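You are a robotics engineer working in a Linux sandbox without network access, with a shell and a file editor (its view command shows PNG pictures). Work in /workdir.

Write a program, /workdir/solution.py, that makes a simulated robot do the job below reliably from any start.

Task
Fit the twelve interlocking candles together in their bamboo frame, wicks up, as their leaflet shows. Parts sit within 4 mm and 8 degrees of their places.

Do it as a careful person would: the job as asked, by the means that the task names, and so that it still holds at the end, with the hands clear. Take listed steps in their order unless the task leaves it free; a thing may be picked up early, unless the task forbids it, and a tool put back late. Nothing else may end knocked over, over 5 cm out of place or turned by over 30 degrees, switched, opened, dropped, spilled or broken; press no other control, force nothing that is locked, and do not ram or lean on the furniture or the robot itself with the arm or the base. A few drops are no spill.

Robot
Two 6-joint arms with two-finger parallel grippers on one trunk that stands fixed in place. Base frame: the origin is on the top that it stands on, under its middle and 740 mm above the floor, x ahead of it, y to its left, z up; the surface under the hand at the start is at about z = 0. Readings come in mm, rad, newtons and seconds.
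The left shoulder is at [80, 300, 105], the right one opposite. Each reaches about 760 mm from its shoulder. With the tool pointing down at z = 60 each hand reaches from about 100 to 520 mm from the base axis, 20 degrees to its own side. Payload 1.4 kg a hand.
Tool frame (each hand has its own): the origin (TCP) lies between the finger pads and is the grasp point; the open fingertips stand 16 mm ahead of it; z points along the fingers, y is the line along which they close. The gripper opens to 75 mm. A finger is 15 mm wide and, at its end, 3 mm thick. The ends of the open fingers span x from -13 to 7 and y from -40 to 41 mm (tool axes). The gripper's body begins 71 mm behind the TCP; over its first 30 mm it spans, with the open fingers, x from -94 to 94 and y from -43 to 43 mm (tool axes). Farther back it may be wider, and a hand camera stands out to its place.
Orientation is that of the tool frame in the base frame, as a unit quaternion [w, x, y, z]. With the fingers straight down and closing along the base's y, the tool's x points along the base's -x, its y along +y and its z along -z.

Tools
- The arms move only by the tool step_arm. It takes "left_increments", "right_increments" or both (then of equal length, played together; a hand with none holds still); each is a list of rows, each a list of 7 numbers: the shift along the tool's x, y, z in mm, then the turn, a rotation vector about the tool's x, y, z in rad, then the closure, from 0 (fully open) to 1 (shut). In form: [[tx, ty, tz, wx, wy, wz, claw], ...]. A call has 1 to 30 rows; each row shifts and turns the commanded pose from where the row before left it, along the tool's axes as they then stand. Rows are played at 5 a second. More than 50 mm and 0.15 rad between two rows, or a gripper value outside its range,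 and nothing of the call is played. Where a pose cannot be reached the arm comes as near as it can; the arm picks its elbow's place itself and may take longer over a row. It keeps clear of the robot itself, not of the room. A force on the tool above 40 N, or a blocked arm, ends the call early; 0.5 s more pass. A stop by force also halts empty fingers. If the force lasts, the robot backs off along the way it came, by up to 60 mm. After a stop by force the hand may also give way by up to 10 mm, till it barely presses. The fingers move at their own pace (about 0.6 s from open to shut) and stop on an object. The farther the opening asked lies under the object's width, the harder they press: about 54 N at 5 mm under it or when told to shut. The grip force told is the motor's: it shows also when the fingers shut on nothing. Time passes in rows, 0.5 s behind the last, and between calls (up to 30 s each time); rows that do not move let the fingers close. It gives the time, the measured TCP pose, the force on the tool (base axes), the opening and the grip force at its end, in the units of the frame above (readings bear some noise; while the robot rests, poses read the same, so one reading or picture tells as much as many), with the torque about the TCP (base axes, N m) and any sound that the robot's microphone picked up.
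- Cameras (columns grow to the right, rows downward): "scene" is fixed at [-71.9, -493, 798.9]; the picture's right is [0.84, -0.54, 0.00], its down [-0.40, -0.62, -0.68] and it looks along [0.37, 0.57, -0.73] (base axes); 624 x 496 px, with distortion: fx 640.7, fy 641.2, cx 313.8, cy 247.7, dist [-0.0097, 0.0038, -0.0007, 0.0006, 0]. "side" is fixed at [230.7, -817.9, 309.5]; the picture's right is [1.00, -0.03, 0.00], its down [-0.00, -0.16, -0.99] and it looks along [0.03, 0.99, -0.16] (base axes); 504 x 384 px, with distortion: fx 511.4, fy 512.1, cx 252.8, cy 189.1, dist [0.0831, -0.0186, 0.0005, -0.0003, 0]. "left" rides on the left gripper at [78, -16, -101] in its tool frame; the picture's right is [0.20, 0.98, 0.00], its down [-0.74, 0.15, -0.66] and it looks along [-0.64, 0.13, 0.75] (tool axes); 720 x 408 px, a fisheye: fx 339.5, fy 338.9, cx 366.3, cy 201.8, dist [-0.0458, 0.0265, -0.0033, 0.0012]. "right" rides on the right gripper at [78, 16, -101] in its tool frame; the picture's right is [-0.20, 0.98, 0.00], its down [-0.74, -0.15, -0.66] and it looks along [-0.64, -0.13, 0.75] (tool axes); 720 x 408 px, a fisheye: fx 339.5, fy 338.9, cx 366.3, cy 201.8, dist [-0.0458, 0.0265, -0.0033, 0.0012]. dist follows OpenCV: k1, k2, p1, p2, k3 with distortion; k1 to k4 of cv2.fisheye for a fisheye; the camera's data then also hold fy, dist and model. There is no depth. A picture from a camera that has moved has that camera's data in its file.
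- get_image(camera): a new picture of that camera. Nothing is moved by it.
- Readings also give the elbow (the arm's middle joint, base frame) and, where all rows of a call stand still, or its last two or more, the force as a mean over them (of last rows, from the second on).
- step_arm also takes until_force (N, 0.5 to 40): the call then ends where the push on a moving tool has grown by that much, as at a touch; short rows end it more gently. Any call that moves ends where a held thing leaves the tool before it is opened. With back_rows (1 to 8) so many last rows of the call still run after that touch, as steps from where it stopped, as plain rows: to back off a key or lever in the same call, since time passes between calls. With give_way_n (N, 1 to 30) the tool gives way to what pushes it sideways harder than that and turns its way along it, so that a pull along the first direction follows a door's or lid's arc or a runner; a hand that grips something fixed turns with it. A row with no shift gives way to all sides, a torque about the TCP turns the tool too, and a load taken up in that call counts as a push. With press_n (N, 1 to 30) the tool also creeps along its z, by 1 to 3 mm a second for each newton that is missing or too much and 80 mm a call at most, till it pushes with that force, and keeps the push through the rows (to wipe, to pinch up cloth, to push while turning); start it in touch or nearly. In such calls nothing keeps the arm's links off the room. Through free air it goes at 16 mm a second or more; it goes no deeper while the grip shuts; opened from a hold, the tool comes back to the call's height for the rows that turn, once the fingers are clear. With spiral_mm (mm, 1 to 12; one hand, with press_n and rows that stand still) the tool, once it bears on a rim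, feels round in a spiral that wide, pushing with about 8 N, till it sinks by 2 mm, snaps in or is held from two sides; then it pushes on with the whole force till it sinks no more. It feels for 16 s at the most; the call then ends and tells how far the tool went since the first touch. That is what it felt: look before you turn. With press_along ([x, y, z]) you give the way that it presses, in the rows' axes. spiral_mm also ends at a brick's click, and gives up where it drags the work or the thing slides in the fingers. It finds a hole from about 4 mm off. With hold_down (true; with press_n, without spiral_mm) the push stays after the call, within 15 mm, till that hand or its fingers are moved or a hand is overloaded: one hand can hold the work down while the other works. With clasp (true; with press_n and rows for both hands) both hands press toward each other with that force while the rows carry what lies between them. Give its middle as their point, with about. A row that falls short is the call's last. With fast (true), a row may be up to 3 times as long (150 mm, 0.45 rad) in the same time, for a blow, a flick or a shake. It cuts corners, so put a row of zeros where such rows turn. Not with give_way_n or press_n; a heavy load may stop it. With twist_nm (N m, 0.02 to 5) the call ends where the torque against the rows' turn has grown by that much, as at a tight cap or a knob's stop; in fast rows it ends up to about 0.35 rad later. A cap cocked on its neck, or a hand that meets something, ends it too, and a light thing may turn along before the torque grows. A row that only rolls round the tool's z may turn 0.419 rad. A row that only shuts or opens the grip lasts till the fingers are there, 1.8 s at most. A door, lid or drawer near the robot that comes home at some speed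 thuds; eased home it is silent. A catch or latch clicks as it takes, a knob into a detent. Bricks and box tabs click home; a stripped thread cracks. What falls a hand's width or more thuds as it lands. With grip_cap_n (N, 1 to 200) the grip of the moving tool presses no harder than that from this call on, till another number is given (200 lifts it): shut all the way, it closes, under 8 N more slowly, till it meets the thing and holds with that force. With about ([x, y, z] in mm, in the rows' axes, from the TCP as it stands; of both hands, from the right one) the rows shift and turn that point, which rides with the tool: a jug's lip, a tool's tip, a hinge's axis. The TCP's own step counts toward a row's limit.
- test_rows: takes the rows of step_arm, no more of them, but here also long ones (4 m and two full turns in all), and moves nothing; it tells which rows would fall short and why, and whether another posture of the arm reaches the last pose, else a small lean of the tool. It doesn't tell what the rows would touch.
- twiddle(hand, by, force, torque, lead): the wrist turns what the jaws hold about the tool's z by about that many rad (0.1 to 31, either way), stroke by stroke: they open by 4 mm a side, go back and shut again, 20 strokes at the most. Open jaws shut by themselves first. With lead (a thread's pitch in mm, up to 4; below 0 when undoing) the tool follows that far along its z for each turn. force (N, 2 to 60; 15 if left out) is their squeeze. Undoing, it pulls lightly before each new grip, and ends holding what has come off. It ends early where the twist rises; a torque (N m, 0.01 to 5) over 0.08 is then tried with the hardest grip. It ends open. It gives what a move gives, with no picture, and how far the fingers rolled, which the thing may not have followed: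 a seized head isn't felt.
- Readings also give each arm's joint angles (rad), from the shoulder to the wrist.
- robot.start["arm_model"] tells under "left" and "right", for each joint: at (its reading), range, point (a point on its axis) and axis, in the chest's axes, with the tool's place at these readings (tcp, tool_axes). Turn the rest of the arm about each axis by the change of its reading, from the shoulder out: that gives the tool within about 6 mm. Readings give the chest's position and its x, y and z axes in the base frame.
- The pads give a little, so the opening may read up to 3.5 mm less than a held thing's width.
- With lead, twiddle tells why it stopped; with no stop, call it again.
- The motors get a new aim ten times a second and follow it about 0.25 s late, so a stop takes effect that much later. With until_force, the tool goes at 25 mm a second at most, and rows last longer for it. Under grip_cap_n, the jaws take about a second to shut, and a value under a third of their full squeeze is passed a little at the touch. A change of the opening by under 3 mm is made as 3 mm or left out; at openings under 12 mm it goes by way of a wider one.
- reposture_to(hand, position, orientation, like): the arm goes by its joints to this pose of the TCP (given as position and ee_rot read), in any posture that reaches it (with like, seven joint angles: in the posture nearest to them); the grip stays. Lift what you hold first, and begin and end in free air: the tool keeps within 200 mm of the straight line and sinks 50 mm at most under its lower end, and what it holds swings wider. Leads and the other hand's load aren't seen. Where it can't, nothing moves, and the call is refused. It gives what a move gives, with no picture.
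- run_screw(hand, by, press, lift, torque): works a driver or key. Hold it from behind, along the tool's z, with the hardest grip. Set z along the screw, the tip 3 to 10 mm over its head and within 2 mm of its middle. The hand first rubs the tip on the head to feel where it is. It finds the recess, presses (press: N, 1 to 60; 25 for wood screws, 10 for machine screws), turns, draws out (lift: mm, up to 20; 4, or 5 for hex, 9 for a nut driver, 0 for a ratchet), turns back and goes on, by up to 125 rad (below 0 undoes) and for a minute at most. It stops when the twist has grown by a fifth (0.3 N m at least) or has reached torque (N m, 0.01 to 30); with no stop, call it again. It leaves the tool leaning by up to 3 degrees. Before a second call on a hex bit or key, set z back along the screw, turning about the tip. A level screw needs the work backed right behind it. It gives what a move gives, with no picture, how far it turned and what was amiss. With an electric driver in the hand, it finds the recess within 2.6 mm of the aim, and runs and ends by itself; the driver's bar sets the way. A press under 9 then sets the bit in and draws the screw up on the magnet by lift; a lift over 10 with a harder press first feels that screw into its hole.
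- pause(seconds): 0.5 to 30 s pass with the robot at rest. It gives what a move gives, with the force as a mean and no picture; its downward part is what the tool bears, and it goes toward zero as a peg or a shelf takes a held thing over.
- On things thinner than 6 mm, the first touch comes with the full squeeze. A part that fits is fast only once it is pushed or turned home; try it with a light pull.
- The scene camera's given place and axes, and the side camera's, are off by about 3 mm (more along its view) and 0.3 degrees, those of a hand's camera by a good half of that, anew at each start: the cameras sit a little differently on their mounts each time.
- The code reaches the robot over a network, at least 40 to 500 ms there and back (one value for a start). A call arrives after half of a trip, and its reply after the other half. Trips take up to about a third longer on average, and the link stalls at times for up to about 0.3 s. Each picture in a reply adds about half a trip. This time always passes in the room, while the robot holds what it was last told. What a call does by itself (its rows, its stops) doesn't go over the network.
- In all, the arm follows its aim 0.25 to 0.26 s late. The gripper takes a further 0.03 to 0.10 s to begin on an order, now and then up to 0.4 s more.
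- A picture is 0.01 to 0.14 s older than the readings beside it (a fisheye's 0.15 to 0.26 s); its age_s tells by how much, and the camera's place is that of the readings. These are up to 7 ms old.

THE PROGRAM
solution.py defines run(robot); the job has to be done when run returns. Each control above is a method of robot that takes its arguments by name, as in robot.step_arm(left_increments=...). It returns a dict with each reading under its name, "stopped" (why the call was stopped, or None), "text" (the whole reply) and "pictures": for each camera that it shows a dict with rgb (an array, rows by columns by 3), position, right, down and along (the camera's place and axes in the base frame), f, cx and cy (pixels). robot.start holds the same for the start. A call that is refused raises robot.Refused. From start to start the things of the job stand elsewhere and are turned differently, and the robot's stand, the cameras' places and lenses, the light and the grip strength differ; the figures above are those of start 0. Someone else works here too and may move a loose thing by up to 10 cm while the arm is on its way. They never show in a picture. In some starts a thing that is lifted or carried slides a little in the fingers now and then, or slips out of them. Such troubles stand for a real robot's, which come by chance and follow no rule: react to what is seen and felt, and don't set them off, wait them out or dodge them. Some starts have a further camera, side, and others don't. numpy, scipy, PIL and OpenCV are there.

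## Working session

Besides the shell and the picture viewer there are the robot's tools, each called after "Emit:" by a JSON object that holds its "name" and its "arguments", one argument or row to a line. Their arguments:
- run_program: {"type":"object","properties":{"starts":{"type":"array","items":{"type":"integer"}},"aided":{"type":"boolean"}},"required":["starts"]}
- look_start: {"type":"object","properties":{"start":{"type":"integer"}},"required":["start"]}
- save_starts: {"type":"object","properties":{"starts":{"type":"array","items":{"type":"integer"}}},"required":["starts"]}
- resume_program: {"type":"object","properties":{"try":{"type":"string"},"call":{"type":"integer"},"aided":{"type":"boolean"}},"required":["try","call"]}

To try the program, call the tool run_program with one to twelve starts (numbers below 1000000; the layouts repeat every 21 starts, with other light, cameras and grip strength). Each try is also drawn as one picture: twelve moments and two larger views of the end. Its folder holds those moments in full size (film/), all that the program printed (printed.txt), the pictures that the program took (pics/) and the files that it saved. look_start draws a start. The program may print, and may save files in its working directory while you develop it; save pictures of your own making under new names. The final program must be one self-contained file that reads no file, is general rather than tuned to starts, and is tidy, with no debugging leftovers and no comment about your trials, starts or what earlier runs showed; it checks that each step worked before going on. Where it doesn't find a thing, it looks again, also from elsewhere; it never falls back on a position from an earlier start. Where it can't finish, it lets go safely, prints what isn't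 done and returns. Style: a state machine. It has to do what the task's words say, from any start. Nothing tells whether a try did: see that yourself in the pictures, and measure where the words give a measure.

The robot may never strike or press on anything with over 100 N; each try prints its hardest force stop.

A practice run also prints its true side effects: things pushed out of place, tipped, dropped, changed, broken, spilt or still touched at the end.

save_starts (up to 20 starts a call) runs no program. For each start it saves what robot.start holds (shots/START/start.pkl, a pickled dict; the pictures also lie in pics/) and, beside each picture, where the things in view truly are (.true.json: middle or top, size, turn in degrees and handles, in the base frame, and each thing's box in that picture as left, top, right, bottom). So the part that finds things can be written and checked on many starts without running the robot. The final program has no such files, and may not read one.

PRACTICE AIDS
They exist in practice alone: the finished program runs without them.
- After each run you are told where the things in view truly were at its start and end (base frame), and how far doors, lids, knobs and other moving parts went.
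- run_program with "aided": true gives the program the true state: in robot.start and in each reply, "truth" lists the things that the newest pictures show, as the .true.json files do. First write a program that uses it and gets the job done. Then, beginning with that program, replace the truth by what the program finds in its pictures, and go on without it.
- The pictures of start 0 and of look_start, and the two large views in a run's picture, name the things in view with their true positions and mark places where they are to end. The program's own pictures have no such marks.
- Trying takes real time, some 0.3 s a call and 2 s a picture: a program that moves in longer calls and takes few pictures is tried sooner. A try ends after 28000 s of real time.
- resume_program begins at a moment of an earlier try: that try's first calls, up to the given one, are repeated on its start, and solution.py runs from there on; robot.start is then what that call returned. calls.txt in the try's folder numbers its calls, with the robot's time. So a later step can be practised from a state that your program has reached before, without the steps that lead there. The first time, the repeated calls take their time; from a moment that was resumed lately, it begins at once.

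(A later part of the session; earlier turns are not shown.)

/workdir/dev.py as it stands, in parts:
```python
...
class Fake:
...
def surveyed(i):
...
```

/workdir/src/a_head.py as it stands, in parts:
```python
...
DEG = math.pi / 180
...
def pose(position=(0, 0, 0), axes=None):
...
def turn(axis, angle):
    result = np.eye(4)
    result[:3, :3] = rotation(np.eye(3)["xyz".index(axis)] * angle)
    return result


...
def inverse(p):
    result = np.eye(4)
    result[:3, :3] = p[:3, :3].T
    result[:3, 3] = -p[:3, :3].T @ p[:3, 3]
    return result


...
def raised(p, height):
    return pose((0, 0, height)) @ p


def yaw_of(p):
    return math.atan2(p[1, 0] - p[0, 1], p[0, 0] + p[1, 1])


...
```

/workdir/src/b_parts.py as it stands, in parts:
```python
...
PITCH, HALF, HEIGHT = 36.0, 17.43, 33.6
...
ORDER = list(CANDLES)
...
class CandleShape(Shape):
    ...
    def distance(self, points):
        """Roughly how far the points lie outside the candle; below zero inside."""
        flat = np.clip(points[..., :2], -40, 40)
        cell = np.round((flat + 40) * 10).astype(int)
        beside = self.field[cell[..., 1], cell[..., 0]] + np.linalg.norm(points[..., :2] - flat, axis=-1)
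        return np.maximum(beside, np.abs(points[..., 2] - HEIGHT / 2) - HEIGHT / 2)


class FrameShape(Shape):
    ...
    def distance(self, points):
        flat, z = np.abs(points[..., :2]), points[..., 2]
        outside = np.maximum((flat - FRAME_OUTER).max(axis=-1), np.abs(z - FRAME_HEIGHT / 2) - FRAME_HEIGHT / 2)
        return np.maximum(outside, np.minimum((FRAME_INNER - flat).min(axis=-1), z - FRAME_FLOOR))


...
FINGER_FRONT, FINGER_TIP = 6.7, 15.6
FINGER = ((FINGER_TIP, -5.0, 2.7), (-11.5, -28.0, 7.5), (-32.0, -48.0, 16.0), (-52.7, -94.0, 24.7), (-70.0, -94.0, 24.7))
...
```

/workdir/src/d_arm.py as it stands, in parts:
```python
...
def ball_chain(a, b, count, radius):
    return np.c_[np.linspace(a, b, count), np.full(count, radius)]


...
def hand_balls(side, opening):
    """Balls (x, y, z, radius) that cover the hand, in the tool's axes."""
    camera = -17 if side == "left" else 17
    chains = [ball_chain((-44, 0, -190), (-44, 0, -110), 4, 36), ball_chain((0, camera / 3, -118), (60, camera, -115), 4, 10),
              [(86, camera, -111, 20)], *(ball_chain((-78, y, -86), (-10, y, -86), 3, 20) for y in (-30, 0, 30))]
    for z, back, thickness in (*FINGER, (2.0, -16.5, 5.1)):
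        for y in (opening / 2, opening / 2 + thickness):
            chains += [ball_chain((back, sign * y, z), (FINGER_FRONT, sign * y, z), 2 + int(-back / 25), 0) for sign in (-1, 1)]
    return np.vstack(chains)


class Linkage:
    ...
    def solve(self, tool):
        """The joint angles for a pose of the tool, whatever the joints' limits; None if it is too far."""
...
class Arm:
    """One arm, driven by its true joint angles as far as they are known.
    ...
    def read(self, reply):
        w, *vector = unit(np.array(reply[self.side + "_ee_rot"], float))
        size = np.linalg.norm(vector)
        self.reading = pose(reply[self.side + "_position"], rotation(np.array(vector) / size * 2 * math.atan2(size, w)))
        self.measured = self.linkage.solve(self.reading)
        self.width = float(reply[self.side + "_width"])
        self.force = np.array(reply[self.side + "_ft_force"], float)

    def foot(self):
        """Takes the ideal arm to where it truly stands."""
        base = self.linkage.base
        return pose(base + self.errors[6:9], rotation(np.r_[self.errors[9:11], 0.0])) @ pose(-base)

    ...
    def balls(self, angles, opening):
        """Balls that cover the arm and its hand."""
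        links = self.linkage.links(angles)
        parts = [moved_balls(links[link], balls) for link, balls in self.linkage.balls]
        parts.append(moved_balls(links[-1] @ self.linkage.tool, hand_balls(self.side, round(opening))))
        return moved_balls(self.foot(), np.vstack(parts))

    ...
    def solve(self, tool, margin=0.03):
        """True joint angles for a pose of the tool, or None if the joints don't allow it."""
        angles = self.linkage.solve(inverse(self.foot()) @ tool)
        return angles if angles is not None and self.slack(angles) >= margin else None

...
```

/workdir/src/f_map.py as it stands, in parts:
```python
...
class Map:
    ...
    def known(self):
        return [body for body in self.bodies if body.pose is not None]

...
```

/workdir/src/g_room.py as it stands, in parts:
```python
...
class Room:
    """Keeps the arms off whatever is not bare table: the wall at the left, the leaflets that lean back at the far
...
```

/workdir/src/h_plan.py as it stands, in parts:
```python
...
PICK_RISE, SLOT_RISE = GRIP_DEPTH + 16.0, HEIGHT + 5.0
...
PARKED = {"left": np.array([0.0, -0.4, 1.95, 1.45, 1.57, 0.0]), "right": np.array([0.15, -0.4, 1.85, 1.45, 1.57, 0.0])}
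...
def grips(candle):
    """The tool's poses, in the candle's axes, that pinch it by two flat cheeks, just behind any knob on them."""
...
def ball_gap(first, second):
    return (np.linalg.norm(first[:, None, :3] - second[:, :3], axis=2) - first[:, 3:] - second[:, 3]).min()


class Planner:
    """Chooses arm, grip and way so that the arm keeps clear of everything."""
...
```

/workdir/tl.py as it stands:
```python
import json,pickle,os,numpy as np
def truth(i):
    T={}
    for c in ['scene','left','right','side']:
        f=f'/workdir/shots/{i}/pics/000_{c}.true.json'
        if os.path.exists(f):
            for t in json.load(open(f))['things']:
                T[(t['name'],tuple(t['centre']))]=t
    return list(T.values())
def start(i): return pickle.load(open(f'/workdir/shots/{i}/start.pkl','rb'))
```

View /workdir/v/a.png

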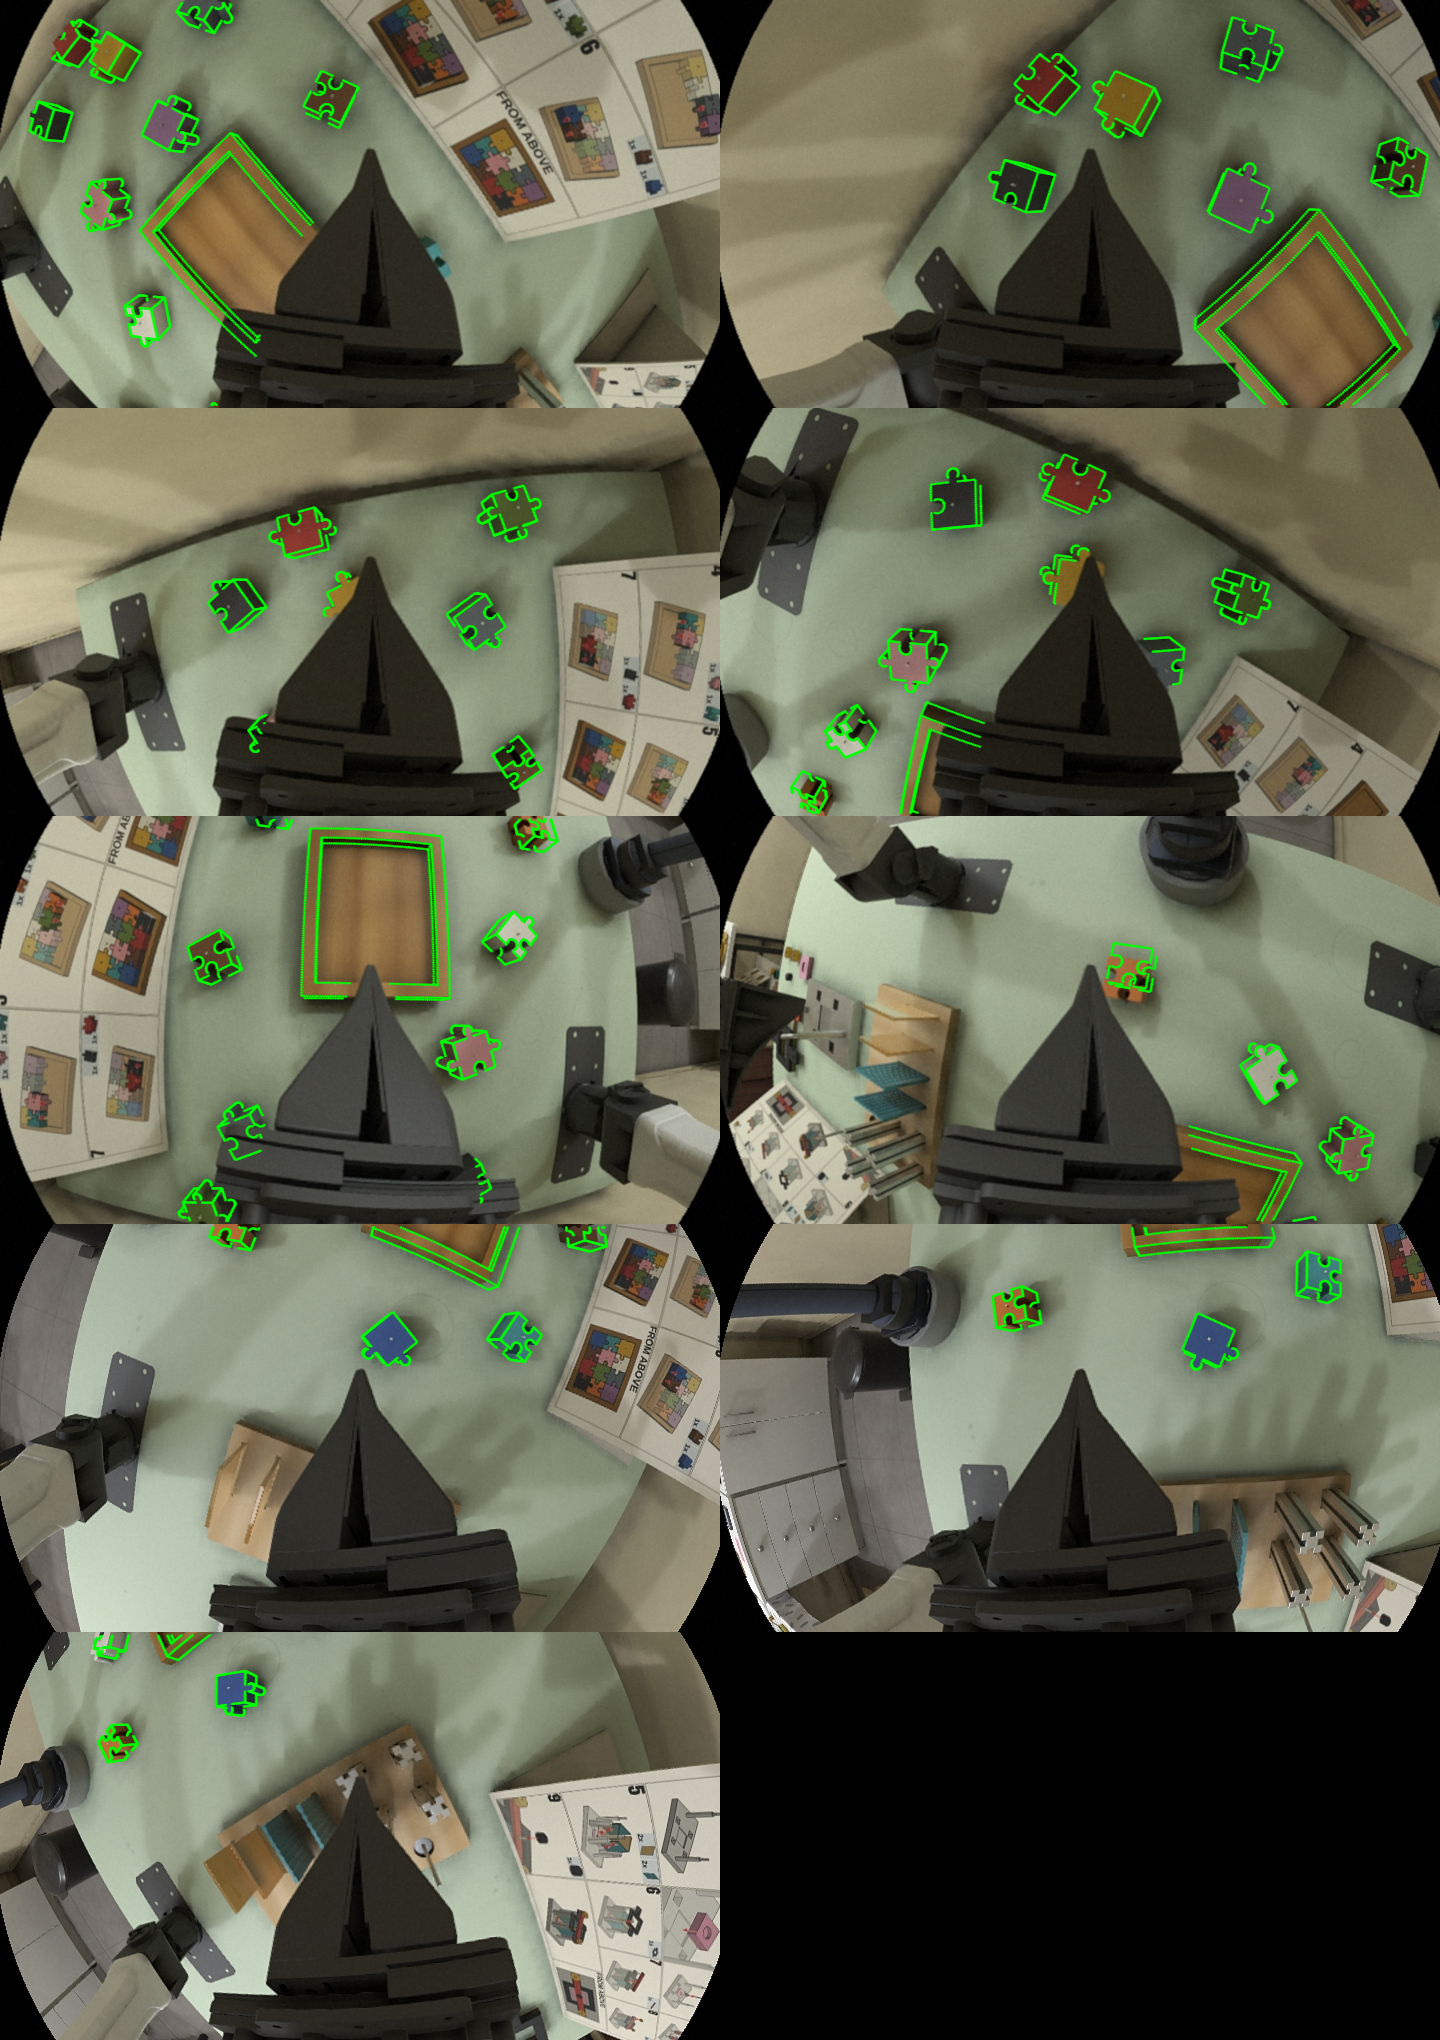

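```bash
cd /workdir && export OMP_NUM_THREADS=1 OPENBLAS_NUM_THREADS=1
python3 - <<'E'
s=open('src/d_arm.py').read()
old=s[s.index("    for z, back, thickness in (*FINGER, (2.0"):s.index("    return np.vstack(chains)")]
new='''    for z in (*np.linspace(FINGER_TIP, -11.5, 10), -22, -32, -42, -52.7, -70):
        back, thickness = (np.interp(-z, [-section[0] for section in FINGER], [section[i] for section in FINGER]) for i in (1, 2))
        for y in (opening / 2, opening / 2 + thickness):
            chains += [ball_chain((back, sign * y, z), (FINGER_FRONT, sign * y, z), 2 + int(-back / 30), 0) for sign in (-1, 1)]
'''
s=s.replace(old,new); open('src/d_arm.py','w').write(s)
E
cat > t22.py <<'E'
from dev import *
# which candles have no pick at all, and why
def why(P,arm,tool,bodies):
    out=[]
    for rise in (PICK_RISE,0):
        q=arm.linkage.solve(inverse(arm.foot())@raised(tool,rise))
        if q is None: return -999,'far'
        r=q-arm.errors[:6]; s=np.minimum(r-arm.linkage.limits[:,0],arm.linkage.limits[:,1]-r)
        if s.min()<.06: out.append((-100+s.min()*100,'J%d %.2f'%(s.argmin(),s.min()))); continue
        b=arm.balls(q,50); h=b[16:]; d=P.room.distance(b[3:,:3])-b[3:,3]
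        out+=[(d.min()-7,'room ball%d %s'%(d.argmin()+3,b[d.argmin()+3].round())),((h[:,2]-h[:,3]).min()-2,'table'),(ball_gap(h,b[:6])-6,'self'),(ball_gap(b[:40],P.idle[arm])-25,'idle')]
        out+=[((B.distance(h[:,:3])-h[:,3]).min()-2,B.name) for B in bodies]
    return min(out)
if __name__=='__main__':
  for i in map(int,sys.argv[1:]):
    M,V=surveyed(i); R=Room(V,M.known(),M.arms); P=Planner(M,R)
    for k,n in enumerate(ORDER):
        c=M.candles[n]; bodies=[M.candles[m] for m in ORDER[k+1:]]+[M.frame]
        res=sorted([(*why(P,a,c.pose@g,bodies),a.side[0],key[0],round(key[1]/DEG)) for a in M.arms for key,g in grips(c).items()],reverse=True)
        if res[0][0]<3: print(i,n,c.pose[:2,3].round(),round(yaw_of(c.pose)/DEG),'wall',np.polyval(R.wall,c.pose[0,3]).round(),' | '.join('%s%d/%d %.0f %s'%(*r[2:],r[0],r[1]) for r in res[:4]))
E
(python3 t22.py $(seq 0 10) > v/o1.txt 2>&1 &  python3 t22.py $(seq 11 20) > v/o2.txt 2>&1; wait); cat v/o1.txt v/o2.txt; python3 -c "
from dev import *
M,V=surveyed(3); print(M.arms[0].linkage.limits, M.arms[0].linkage.points, M.arms[0].linkage.tool, len(hand_balls('left',50)))"
```

```text
3 green [503. 359.] 24 wall 437.0 l2/32 2 room ball169 [539. 429. 133.   0.] | l2/24 -3 room ball169 [551. 434. 125.   0.] | l1/0 -6 room ball24 [459. 417. 148.  20.] | l2/16 -10 room ball169 [562. 439. 115.   0.]
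3 red [301. 402.] 161 wall 435.0 l0/-16 -17 room ball173 [337. 442.  90.   0.] | l0/-8 -20 room ball173 [328. 445.  91.   0.] | l0/0 -23 room ball173 [319. 448.  90.   0.] | l3/-16 -33 room ball24 [296. 438. 168.  20.]
5 red [327. 466.] -93 wall 533.0 l2/-16 0 room ball24 [312. 507. 168.  20.] | l0/32 -1 room ball169 [280. 528. 133.   0.] | l3/-8 -12 room ball15 [481. 494. 187.  42.] | l3/0 -13 room ball15 [456. 498. 204.  42.]
8 yellow [141. 324.] 66 wall 431.0 l1/16 -13 self | l2/8 -13 room ball169 [135. 434. 103.   0.] | l2/16 -16 self | l1/-16 -20 self
9 black [344. 444.] -23 wall 486.0 l2/-16 -1 room ball173 [387. 480.  90.   0.] | l2/-8 -5 room ball173 [378. 484.  91.   0.] | l2/0 -11 room ball15 [471. 448. 204.  42.] | l2/8 -24 room ball15 [447. 461. 217.  42.]
10 red [506. 377.] 163 wall 431.0 l0/8 -4 room ball193 [512. 427. 106.   0.] | l0/16 -8 room ball193 [503. 430. 104.   0.] | l3/-16 -11 room ball24 [499. 414. 168.  20.] | l0/24 -16 room ball15 [557. 397. 265.  42.]
11 yellow [412. 412.] -46 wall 482.0 l2/0 2 room ball24 [350. 453. 148.  20.] | l2/-8 -1 room ball15 [546. 362. 190.  42.] | l2/8 -9 room ball24 [339. 464. 136.  20.] | l3/32 -17 room ball169 [422. 490. 133.   0.]
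12 green [490. 397.] 9 wall 435.0 l1/-16 -20 room ball24 [469. 427. 168.  20.] | l2/32 -31 room ball169 [544. 456. 133.   0.] | l2/24 -33 room ball169 [557. 458. 125.   0.] | l2/16 -34 room ball169 [568. 459. 115.   0.]
12 red [297. 410.] 2 wall 434.0 l1/-16 -39 room ball24 [279. 444. 168.  20.] | l3/32 -52 room ball164 [344. 477. 133.   0.] | l2/-16 -55 room ball15 [469. 438. 165.  42.] | l2/-8 -56 room ball15 [447. 439. 186.  42.]
13 yellow [154. 298.] 2 wall 430.0 l1/-16 -11 self | l2/-16 -16 self | l1/-8 -17 self | l3/0 -21 self
13 green [289. 404.] -24 wall 430.0 l2/-16 -19 room ball173 [331. 440.  90.   0.] | l2/-8 -23 room ball173 [322. 444.  91.   0.] | l2/0 -26 room ball173 [314. 447.  90.   0.] | l2/8 -36 room ball15 [391. 417. 217.  42.]
13 black [561. 360.] 123 wall 429.0 l1/32 -13 room ball169 [583. 434. 133.   0.] | l1/24 -20 room ball169 [594. 441. 125.   0.] | l1/16 -26 room ball169 [604. 447. 115.   0.] | l0/24 -43 room ball24 [486. 444. 105.  20.]
14 red [153. 338.] -111 wall 435.0 l0/16 -9 self | l3/16 -9 self | l3/-16 -10 self | l3/24 -11 self
14 black [355. 392.] 49 wall 432.0 l1/-16 2 room ball24 [314. 405. 168.  20.] | l1/-8 -11 room ball24 [299. 418. 160.  20.] | l1/0 -23 room ball24 [285. 430. 148.  20.] | l1/8 -35 room ball24 [273. 440. 136.  20.]
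15 white [567. -22.] -138 wall 528.0 r0/32 -12 room ball169 [577.  54. 133.   0.] | l1/-16 -172 J5 -0.72 | r2/-16 -180 J5 -0.80 | r2/-8 -180 J5 -0.80
15 red [147. 339.] -161 wall 532.0 l1/-8 -16 self | l3/-16 -17 self | l3/-8 -20 self | l3/0 -21 self
16 red [243. 392.] -161 wall 434.0 l3/-16 -11 room ball24 [217. 418. 168.  20.] | l3/-8 -32 room ball24 [211. 437. 160.  20.] | l0/32 -33 room ball169 [283. 458. 133.   0.] | l0/24 -37 room ball169 [295. 462. 125.   0.]
[[-2.58  3.02]
 [-1.54  2.06]
 [ 0.03  3.05]
 [-1.54  1.54]
 [ 0.03  3.11]
 [-2.06  2.06]] [[ 60.2  300.    64.  ]
 [ 80.2  300.   104.9 ]
 [182.99 300.   348.08]
 [433.74 300.   376.04]
 [433.67 300.   302.02]
 [433.67 300.   302.02]] [[ -1.     0.     0.   389.71]
 [  0.     1.     0.   300.01]
 [ -0.     0.    -1.   135.68]
 [  0.     0.     0.     1.  ]] 178
```

```bash
cd /workdir && export OMP_NUM_THREADS=1 OPENBLAS_NUM_THREADS=1
sed -i 's/^TILTS = .*/TILTS = np.array([0, 8, -8, 16, -16, 24, -24, 32, -32, 40, 48]) * DEG/' src/h_plan.py
(python3 t22.py $(seq 0 10) > v/o1.txt 2>&1 &  python3 t22.py $(seq 11 20) > v/o2.txt 2>&1; wait); cat v/o1.txt v/o2.txt; cat e4.py
```

```text
8 yellow [141. 324.] 66 wall 431.0 l1/-32 -10 self | l1/-24 -13 self | l1/16 -13 self | l2/8 -13 room ball169 [135. 434. 103.   0.]
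9 black [344. 444.] -23 wall 486.0 l2/-16 -1 room ball173 [387. 480.  90.   0.] | l2/-8 -5 room ball173 [378. 484.  91.   0.] | l2/0 -11 room ball15 [471. 448. 204.  42.] | l3/48 -16 room ball169 [311. 493. 142.   0.]
12 green [490. 397.] 9 wall 435.0 l1/-24 -12 room ball15 [587. 265. 165.  42.] | l3/48 -18 room ball164 [534. 443. 142.   0.] | l1/-16 -20 room ball24 [469. 427. 168.  20.] | l2/48 -27 room ball169 [517. 452. 142.   0.]
13 yellow [154. 298.] 2 wall 430.0 l2/-32 -1 self | l1/-32 -2 self | l1/-24 -6 self | l2/-24 -7 self
13 green [289. 404.] -24 wall 430.0 l1/-32 -0 room ball24 [270. 403. 177.  20.] | l2/-24 -15 room ball173 [339. 436.  89.   0.] | l2/-16 -19 room ball173 [331. 440.  90.   0.] | l1/-24 -19 room ball24 [279. 422. 174.  20.]
14 red [153. 338.] -111 wall 435.0 l3/-32 -2 self | l3/-24 -4 self | l0/16 -9 self | l3/16 -9 self
15 white [567. -22.] -138 wall 528.0 r0/48 3 room ball24 [457. -97.  47.  20.] | r0/40 -2 room ball150 [562.  34. 115.   0.] | r0/32 -12 room ball169 [577.  54. 133.   0.] | l3/40 -15 room ball33 [564.  26. 110.  20.]
15 red [147. 339.] -161 wall 532.0 l0/-32 -6 self | l3/-32 -9 self | l0/-24 -12 self | l3/-24 -13 self
16 red [243. 392.] -161 wall 434.0 l3/-24 -0 black | l3/-32 -4 black | l3/-16 -11 room ball24 [217. 418. 168.  20.] | l0/48 -24 room ball169 [258. 449. 142.   0.]
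def run(robot):
    out=[]; rng=np.random.default_rng(int(abs(robot.start['left_position'][0]*10)))
    AR={c:Arm(robot,c) for c in PARKED}
    for c,A in AR.items(): A.move([PARKED[c]],opening=50)
    for c,A in AR.items():
        n=0; home=A.linkage.forward(A.command)
        while n<250:
            cen=A.linkage.base[:2] if rng.random()<.7 else np.zeros(2); r=rng.uniform(60,210); a=rng.uniform(-2.2,2.2)
            T=flat_pose(cen[0]+r*np.cos(a),cen[1]+r*np.sin(a),rng.uniform(-np.pi,np.pi),37)@turn('x',np.pi)@turn('y',-rng.choice(TILTS))
            q=A.solve(T,.06); q2=A.solve(raised(T,28),.06)
            if q is None or q2 is None: continue
            B=A.balls(q,50); g=ball_gap(B[16:],B[:6]); post=(np.hypot(*(B[3:,:2]-A.linkage.base[:2]).T)-B[3:,3])[B[3:,2]-B[3:,3]<85].min(); mast=(np.hypot(*B[:,:2].T)-B[:,3]).min()
            if min(g,post-46,mast-38)>35 or min(g,post-46,mast-38)<-15: continue
            n+=1; rows=[]; bef=home
            mid=A.command.copy(); mid[[0,5]]=q[[0,5]]; mid[1]=.1; mid[2]=1.7
            for P in [A.linkage.forward(A.command+s*(mid-A.command)) for s in (.33,.66,1)]+[A.linkage.forward(mid+s*(q2-mid)) for s in (.5,1)]+[T]:
                s=inverse(bef)@P; bef=P; rows.append([*map(float,s[:3,3]),*map(float,rotation_vector(s[:3,:3])),A.closure])
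            try: t=robot.test_rows(**{c+'_increments':rows})['text']
            except robot.Refused as e: t='REF '+str(e)
            out.append((c,q,g,post,mast,t))
    _pickle.dump(out,open('out.pkl','wb'))
```

```bash
cd /workdir && export OMP_NUM_THREADS=1 OPENBLAS_NUM_THREADS=1; python3 - <<'E'
from dev import *
import collections,re
O=pickle.load(open('runs/012_start4/out.pkl','rb'))
print(collections.Counter(re.sub(r'[\d.]+','#',o[5])[:260] for o in O).most_common(8))
A={c:Arm(Fake(start(4)),c) for c in PARKED}
rows=[]
for c,q,g,post,mast,t in O:
    B=A[c].balls(q,50); h=B[16:]; d=np.linalg.norm(h[:,None,:3]-B[:7,:3],axis=2)-h[:,3:]-B[:7,3]; i,j=np.unravel_index(d.argmin(),d.shape)
    rows.append((('every row' in t),d.min(),i,j,post,mast,hand_balls(c,50)[i]))
for ok in (1,0):
    R=sorted([r for r in rows if r[0]==ok and r[5]>60],key=lambda r:r[1] if ok else -r[1]); print('ok' if ok else 'refused',len(R))
    for r in R[:22]: print('  ',round(r[1],1),r[2],r[3],round(r[4]),r[6])
E
```

```text
[('every row is in reach', 208), ("right hand would fall short: row #, # (row #: the arm would meet the robot's body; short by # mm and # rad; no clear posture reaches the last pose from here)", 49), ("left hand would fall short: row #, # (row #: the arm would meet the robot's body; short by # mm and # rad; no clear posture reaches the last pose from here)", 35), ("right hand would fall short: row #, #, #, # (row #: the arm would meet the robot's body; short by # mm and # rad; another posture of the arm reaches the last pose)", 15), ("left hand would fall short: row #, #, #, # (row #: the arm would meet the robot's body; short by # mm and # rad; another posture of the arm reaches the last pose)", 14), ("left hand would fall short: row #, # (row #: the arm would meet the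 robot's body; short by # mm and # rad; no clear posture reaches the last pose from here; it does with the tool turned by [-#, #, -#] rad about the base axes)", 11), ("left hand would fall short: row #, #, #, # (row #: the arm would meet the robot's body; short by # mm and # rad; no clear posture reaches the last pose from here)", 10), ("right hand would fall short: row #, #, #, # (row #: the arm would meet the robot's body; short by # mm and # rad; no clear posture reaches the last pose from here)", 10)]
ok 146
   -4.1 8 1 117 [  86.   17. -111.   20.]
   1.3 8 0 139 [  86.  -17. -111.   20.]
   1.7 11 0 67 [-10. -30. -86.  20.]
   2.8 8 0 108 [  86.   17. -111.   20.]
   2.9 8 1 102 [  86.   17. -111.   20.]
   3.4 8 0 157 [  86.   17. -111.   20.]
   3.5 8 0 168 [  86.  -17. -111.   20.]
   3.6 8 1 137 [  86.  -17. -111.   20.]
   4.9 8 0 176 [  86.   17. -111.   20.]
   5.8 8 1 159 [  86.  -17. -111.   20.]
   6.0 8 0 61 [  86.   17. -111.   20.]
   6.6 8 1 115 [  86.  -17. -111.   20.]
   6.7 177 0 82 [  6.7  49.7 -70.    0. ]
   6.8 8 1 136 [  86.   17. -111.   20.]
   7.0 8 1 128 [  86.  -17. -111.   20.]
   7.2 177 0 79 [  6.7  49.7 -70.    0. ]
   7.2 8 1 125 [  86.  -17. -111.   20.]
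   7.4 8 0 138 [  86.   17. -111.   20.]
   7.6 8 0 65 [  86.  -17. -111.   20.]
   7.7 172 0 77 [  6.7 -49.7 -70.    0. ]
   7.8 8 1 121 [  86.   17. -111.   20.]
   8.2 17 0 81 [-10.  30. -86.  20.]
refused 230
   183.0 0 6 397 [ -44.    0. -190.   36.]
   180.9 0 6 424 [ -44.    0. -190.   36.]
   82.8 8 0 142 [  86.  -17. -111.   20.]
   73.4 176 0 137 [-18.47  49.7  -70.     0.  ]
   51.0 177 0 115 [  6.7  49.7 -70.    0. ]
   34.3 176 0 99 [-18.47  49.7  -70.     0.  ]
   33.6 177 0 103 [  6.7  49.7 -70.    0. ]
   31.7 8 0 192 [  86.   17. -111.   20.]
   30.0 16 0 93 [-44.  30. -86.  20.]
   29.5 172 0 95 [  6.7 -49.7 -70.    0. ]
   27.9 157 0 93 [  6.7  49.7 -52.7   0. ]
   24.3 171 0 95 [-18.47 -49.7  -70.     0.  ]
   24.1 8 1 90 [  86.   17. -111.   20.]
   23.7 171 0 88 [-18.47 -49.7  -70.     0.  ]
   23.6 175 0 93 [-43.65  49.7  -70.     0.  ]
   22.3 177 0 94 [  6.7  49.7 -70.    0. ]
   21.9 8 1 110 [  86.  -17. -111.   20.]
   20.9 16 0 82 [-44.  30. -86.  20.]
   19.3 171 0 89 [-18.47 -49.7  -70.     0.  ]
   19.3 155 0 88 [-43.65  49.7  -52.7    0.  ]
   19.2 11 0 81 [-10. -30. -86.  20.]
   18.7 172 0 85 [  6.7 -49.7 -70.    0. ]
```

```bash
cd /workdir && export OMP_NUM_THREADS=1 OPENBLAS_NUM_THREADS=1
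cat > t23.py <<'E'
from t22 import *
def grips2(c,leans):
    out={}
    for (q,t),g in grips(c).items():
        for l in leans:
            T=turn('z',q*np.pi/2)@pose((0,0,HEIGHT-6))
            out[q,t,l]=pose((0,0,-17*abs(np.sin(l*DEG))))@T@turn('x',l*DEG)@inverse(T)@g
    return out
for i,n in [(8,'yellow'),(9,'black'),(12,'green'),(13,'yellow'),(13,'green'),(14,'red'),(15,'white'),(15,'red'),(16,'red')]:
    M,V=surveyed(i); R=Room(V,M.known(),M.arms); P=Planner(M,R); k=ORDER.index(n)
    c=M.candles[n]; bodies=[M.candles[m] for m in ORDER[k+1:]]+[M.frame]
    for leans in ((0,),(-8,8),(-16,16)):
      for a in M.arms:
        res=sorted([(*why(P,a,c.pose@g,bodies),a.side[0],key[0],round(key[1]/DEG),key[2]) for key,g in grips2(c,leans).items()],reverse=True)
        if res[0][0]>-120 and (leans==(0,) or res[0][0]>-30): print(i,n,c.pose[:2,3].round(),' | '.join('%s%d/%d/%d %.0f %s'%(*r[2:],r[0],r[1][:12]) for r in res[:4]))
E
python3 t23.py
```

```text
8 yellow [141. 324.] l1/-32/0 -10 self | l1/-24/0 -13 self | l1/16/0 -13 self | l2/8/0 -13 room ball169
8 yellow [141. 324.] r2/48/0 -66 idle | r0/-24/0 -171 J5 -0.71 | r0/-32/0 -171 J5 -0.71 | r3/48/0 -999 far
8 yellow [141. 324.] l1/-32/8 -1 black | l1/-24/8 -1 self | l1/16/8 -5 self | l1/-16/8 -6 self
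8 yellow [141. 324.] l1/-16/16 8 table | l1/-24/16 8 table | l1/-8/16 4 self | l1/0/16 3 self
9 black [344. 444.] l2/-16/0 -1 room ball173 | l2/-8/0 -5 room ball173 | l2/0/0 -11 room ball15  | l3/48/0 -16 room ball169
9 black [344. 444.] l2/-24/-8 11 room ball173 | l2/-16/-8 7 room ball173 | l2/-8/-8 4 room ball173 | l2/0/-8 0 room ball173
9 black [344. 444.] l2/0/-16 8 table | l2/-16/-16 8 table | l2/-8/-16 8 table | l2/-24/-16 8 table
12 green [490. 397.] l1/-24/0 -12 room ball15  | l3/48/0 -18 room ball164 | l1/-16/0 -20 room ball24  | l2/48/0 -27 room ball169
12 green [490. 397.] l1/-24/-8 1 room ball169 | l2/48/-8 -11 room ball173 | l1/-32/-8 -11 room ball15  | l2/40/-8 -13 room ball169
12 green [490. 397.] l1/-24/-16 6 room ball24  | l2/32/-16 -0 room ball41  | l2/40/-16 -1 room ball173 | l2/48/-16 -2 room ball173
13 yellow [154. 298.] l2/-32/0 -1 self | l1/-32/0 -2 self | l1/-24/0 -6 self | l2/-24/0 -7 self
13 yellow [154. 298.] r3/48/0 -50 idle | r3/40/0 -62 idle | r1/-16/0 -194 J5 -0.94 | r1/-24/0 -194 J5 -0.94
13 yellow [154. 298.] l2/-32/-8 5 pink | l1/-32/8 4 self | l2/-24/-8 2 self | l1/-24/8 -0 self
13 yellow [154. 298.] l1/-32/16 8 table | l1/-24/16 6 self | l2/-24/-16 4 pink | l1/-16/16 4 self
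13 green [289. 404.] l1/-32/0 -0 room ball24  | l2/-24/0 -15 room ball173 | l2/-16/0 -19 room ball173 | l1/-24/0 -19 room ball24 
13 green [289. 404.] l1/-32/8 8 room ball24  | l2/-32/-8 -4 room ball41  | l2/-24/-8 -5 room ball173 | l1/-32/-8 -9 room ball24 
13 green [289. 404.] l1/-32/16 8 table | l1/-24/16 -3 room ball24  | l2/-32/-16 -3 room ball41  | l2/-24/-16 -4 room ball41 
14 red [153. 338.] l3/-32/0 -2 self | l3/-24/0 -4 self | l0/16/0 -9 self | l3/16/0 -9 self
14 red [153. 338.] r0/48/0 -58 idle | r2/-24/0 -182 J5 -0.82 | r2/-32/0 -182 J5 -0.82 | r3/48/0 -999 far
14 red [153. 338.] l3/-32/8 9 self | l3/-24/8 8 self | l3/-16/8 3 self | l3/8/8 -1 self
14 red [153. 338.] l3/-16/16 8 table | l3/-24/16 8 table | l3/-8/16 8 table | l3/-32/16 8 table
15 white [567. -22.] l3/40/0 -15 room ball33  | l3/48/0 -21 room ball33  | l1/-16/0 -172 J5 -0.72 | l1/-24/0 -172 J5 -0.72
15 white [567. -22.] r0/48/0 3 room ball24  | r0/40/0 -2 room ball150 | r0/32/0 -12 room ball169 | r2/-16/0 -180 J5 -0.80
15 white [567. -22.] l3/40/-8 -6 room ball33  | l3/48/-8 -13 room ball33  | l3/40/8 -23 room ball33  | l3/48/8 -30 room ball33 
15 white [567. -22.] r0/48/8 2 room ball24  | r0/48/-8 1 room ball24  | r0/40/-8 -2 room ball169 | r0/40/8 -8 room ball159
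15 white [567. -22.] l3/40/-16 2 room ball193 | l3/48/-16 -4 room ball33  | l3/48/16 -36 room ball33  | l1/-32/16 -165 J5 -0.65
15 white [567. -22.] r3/32/-16 6 room ball15  | r3/40/-16 2 room ball193 | r3/24/-16 2 room ball3 [ | r0/40/-16 0 room ball24 
15 red [147. 339.] l0/-32/0 -6 self | l3/-32/0 -9 self | l0/-24/0 -12 self | l3/-24/0 -13 self
15 red [147. 339.] l0/-32/-8 -0 self | l3/-32/8 -2 self | l3/-24/8 -5 self | l0/-24/-8 -6 self
15 red [147. 339.] l0/-32/-16 8 table | l3/-24/16 3 self | l0/-24/-16 1 self | l3/-16/16 -0 self
16 red [243. 392.] l3/-24/0 -0 black | l3/-32/0 -4 black | l3/-16/0 -11 room ball24  | l0/48/0 -24 room ball169
16 red [243. 392.] l3/-24/8 1 black | l3/-32/8 -2 black | l3/-16/-8 -5 room ball24  | l3/-24/-8 -6 black
16 red [243. 392.] l3/-32/16 -1 black | l0/48/-16 -4 room ball24  | l3/-24/16 -5 room ball24  | l3/-16/-16 -6 black
```

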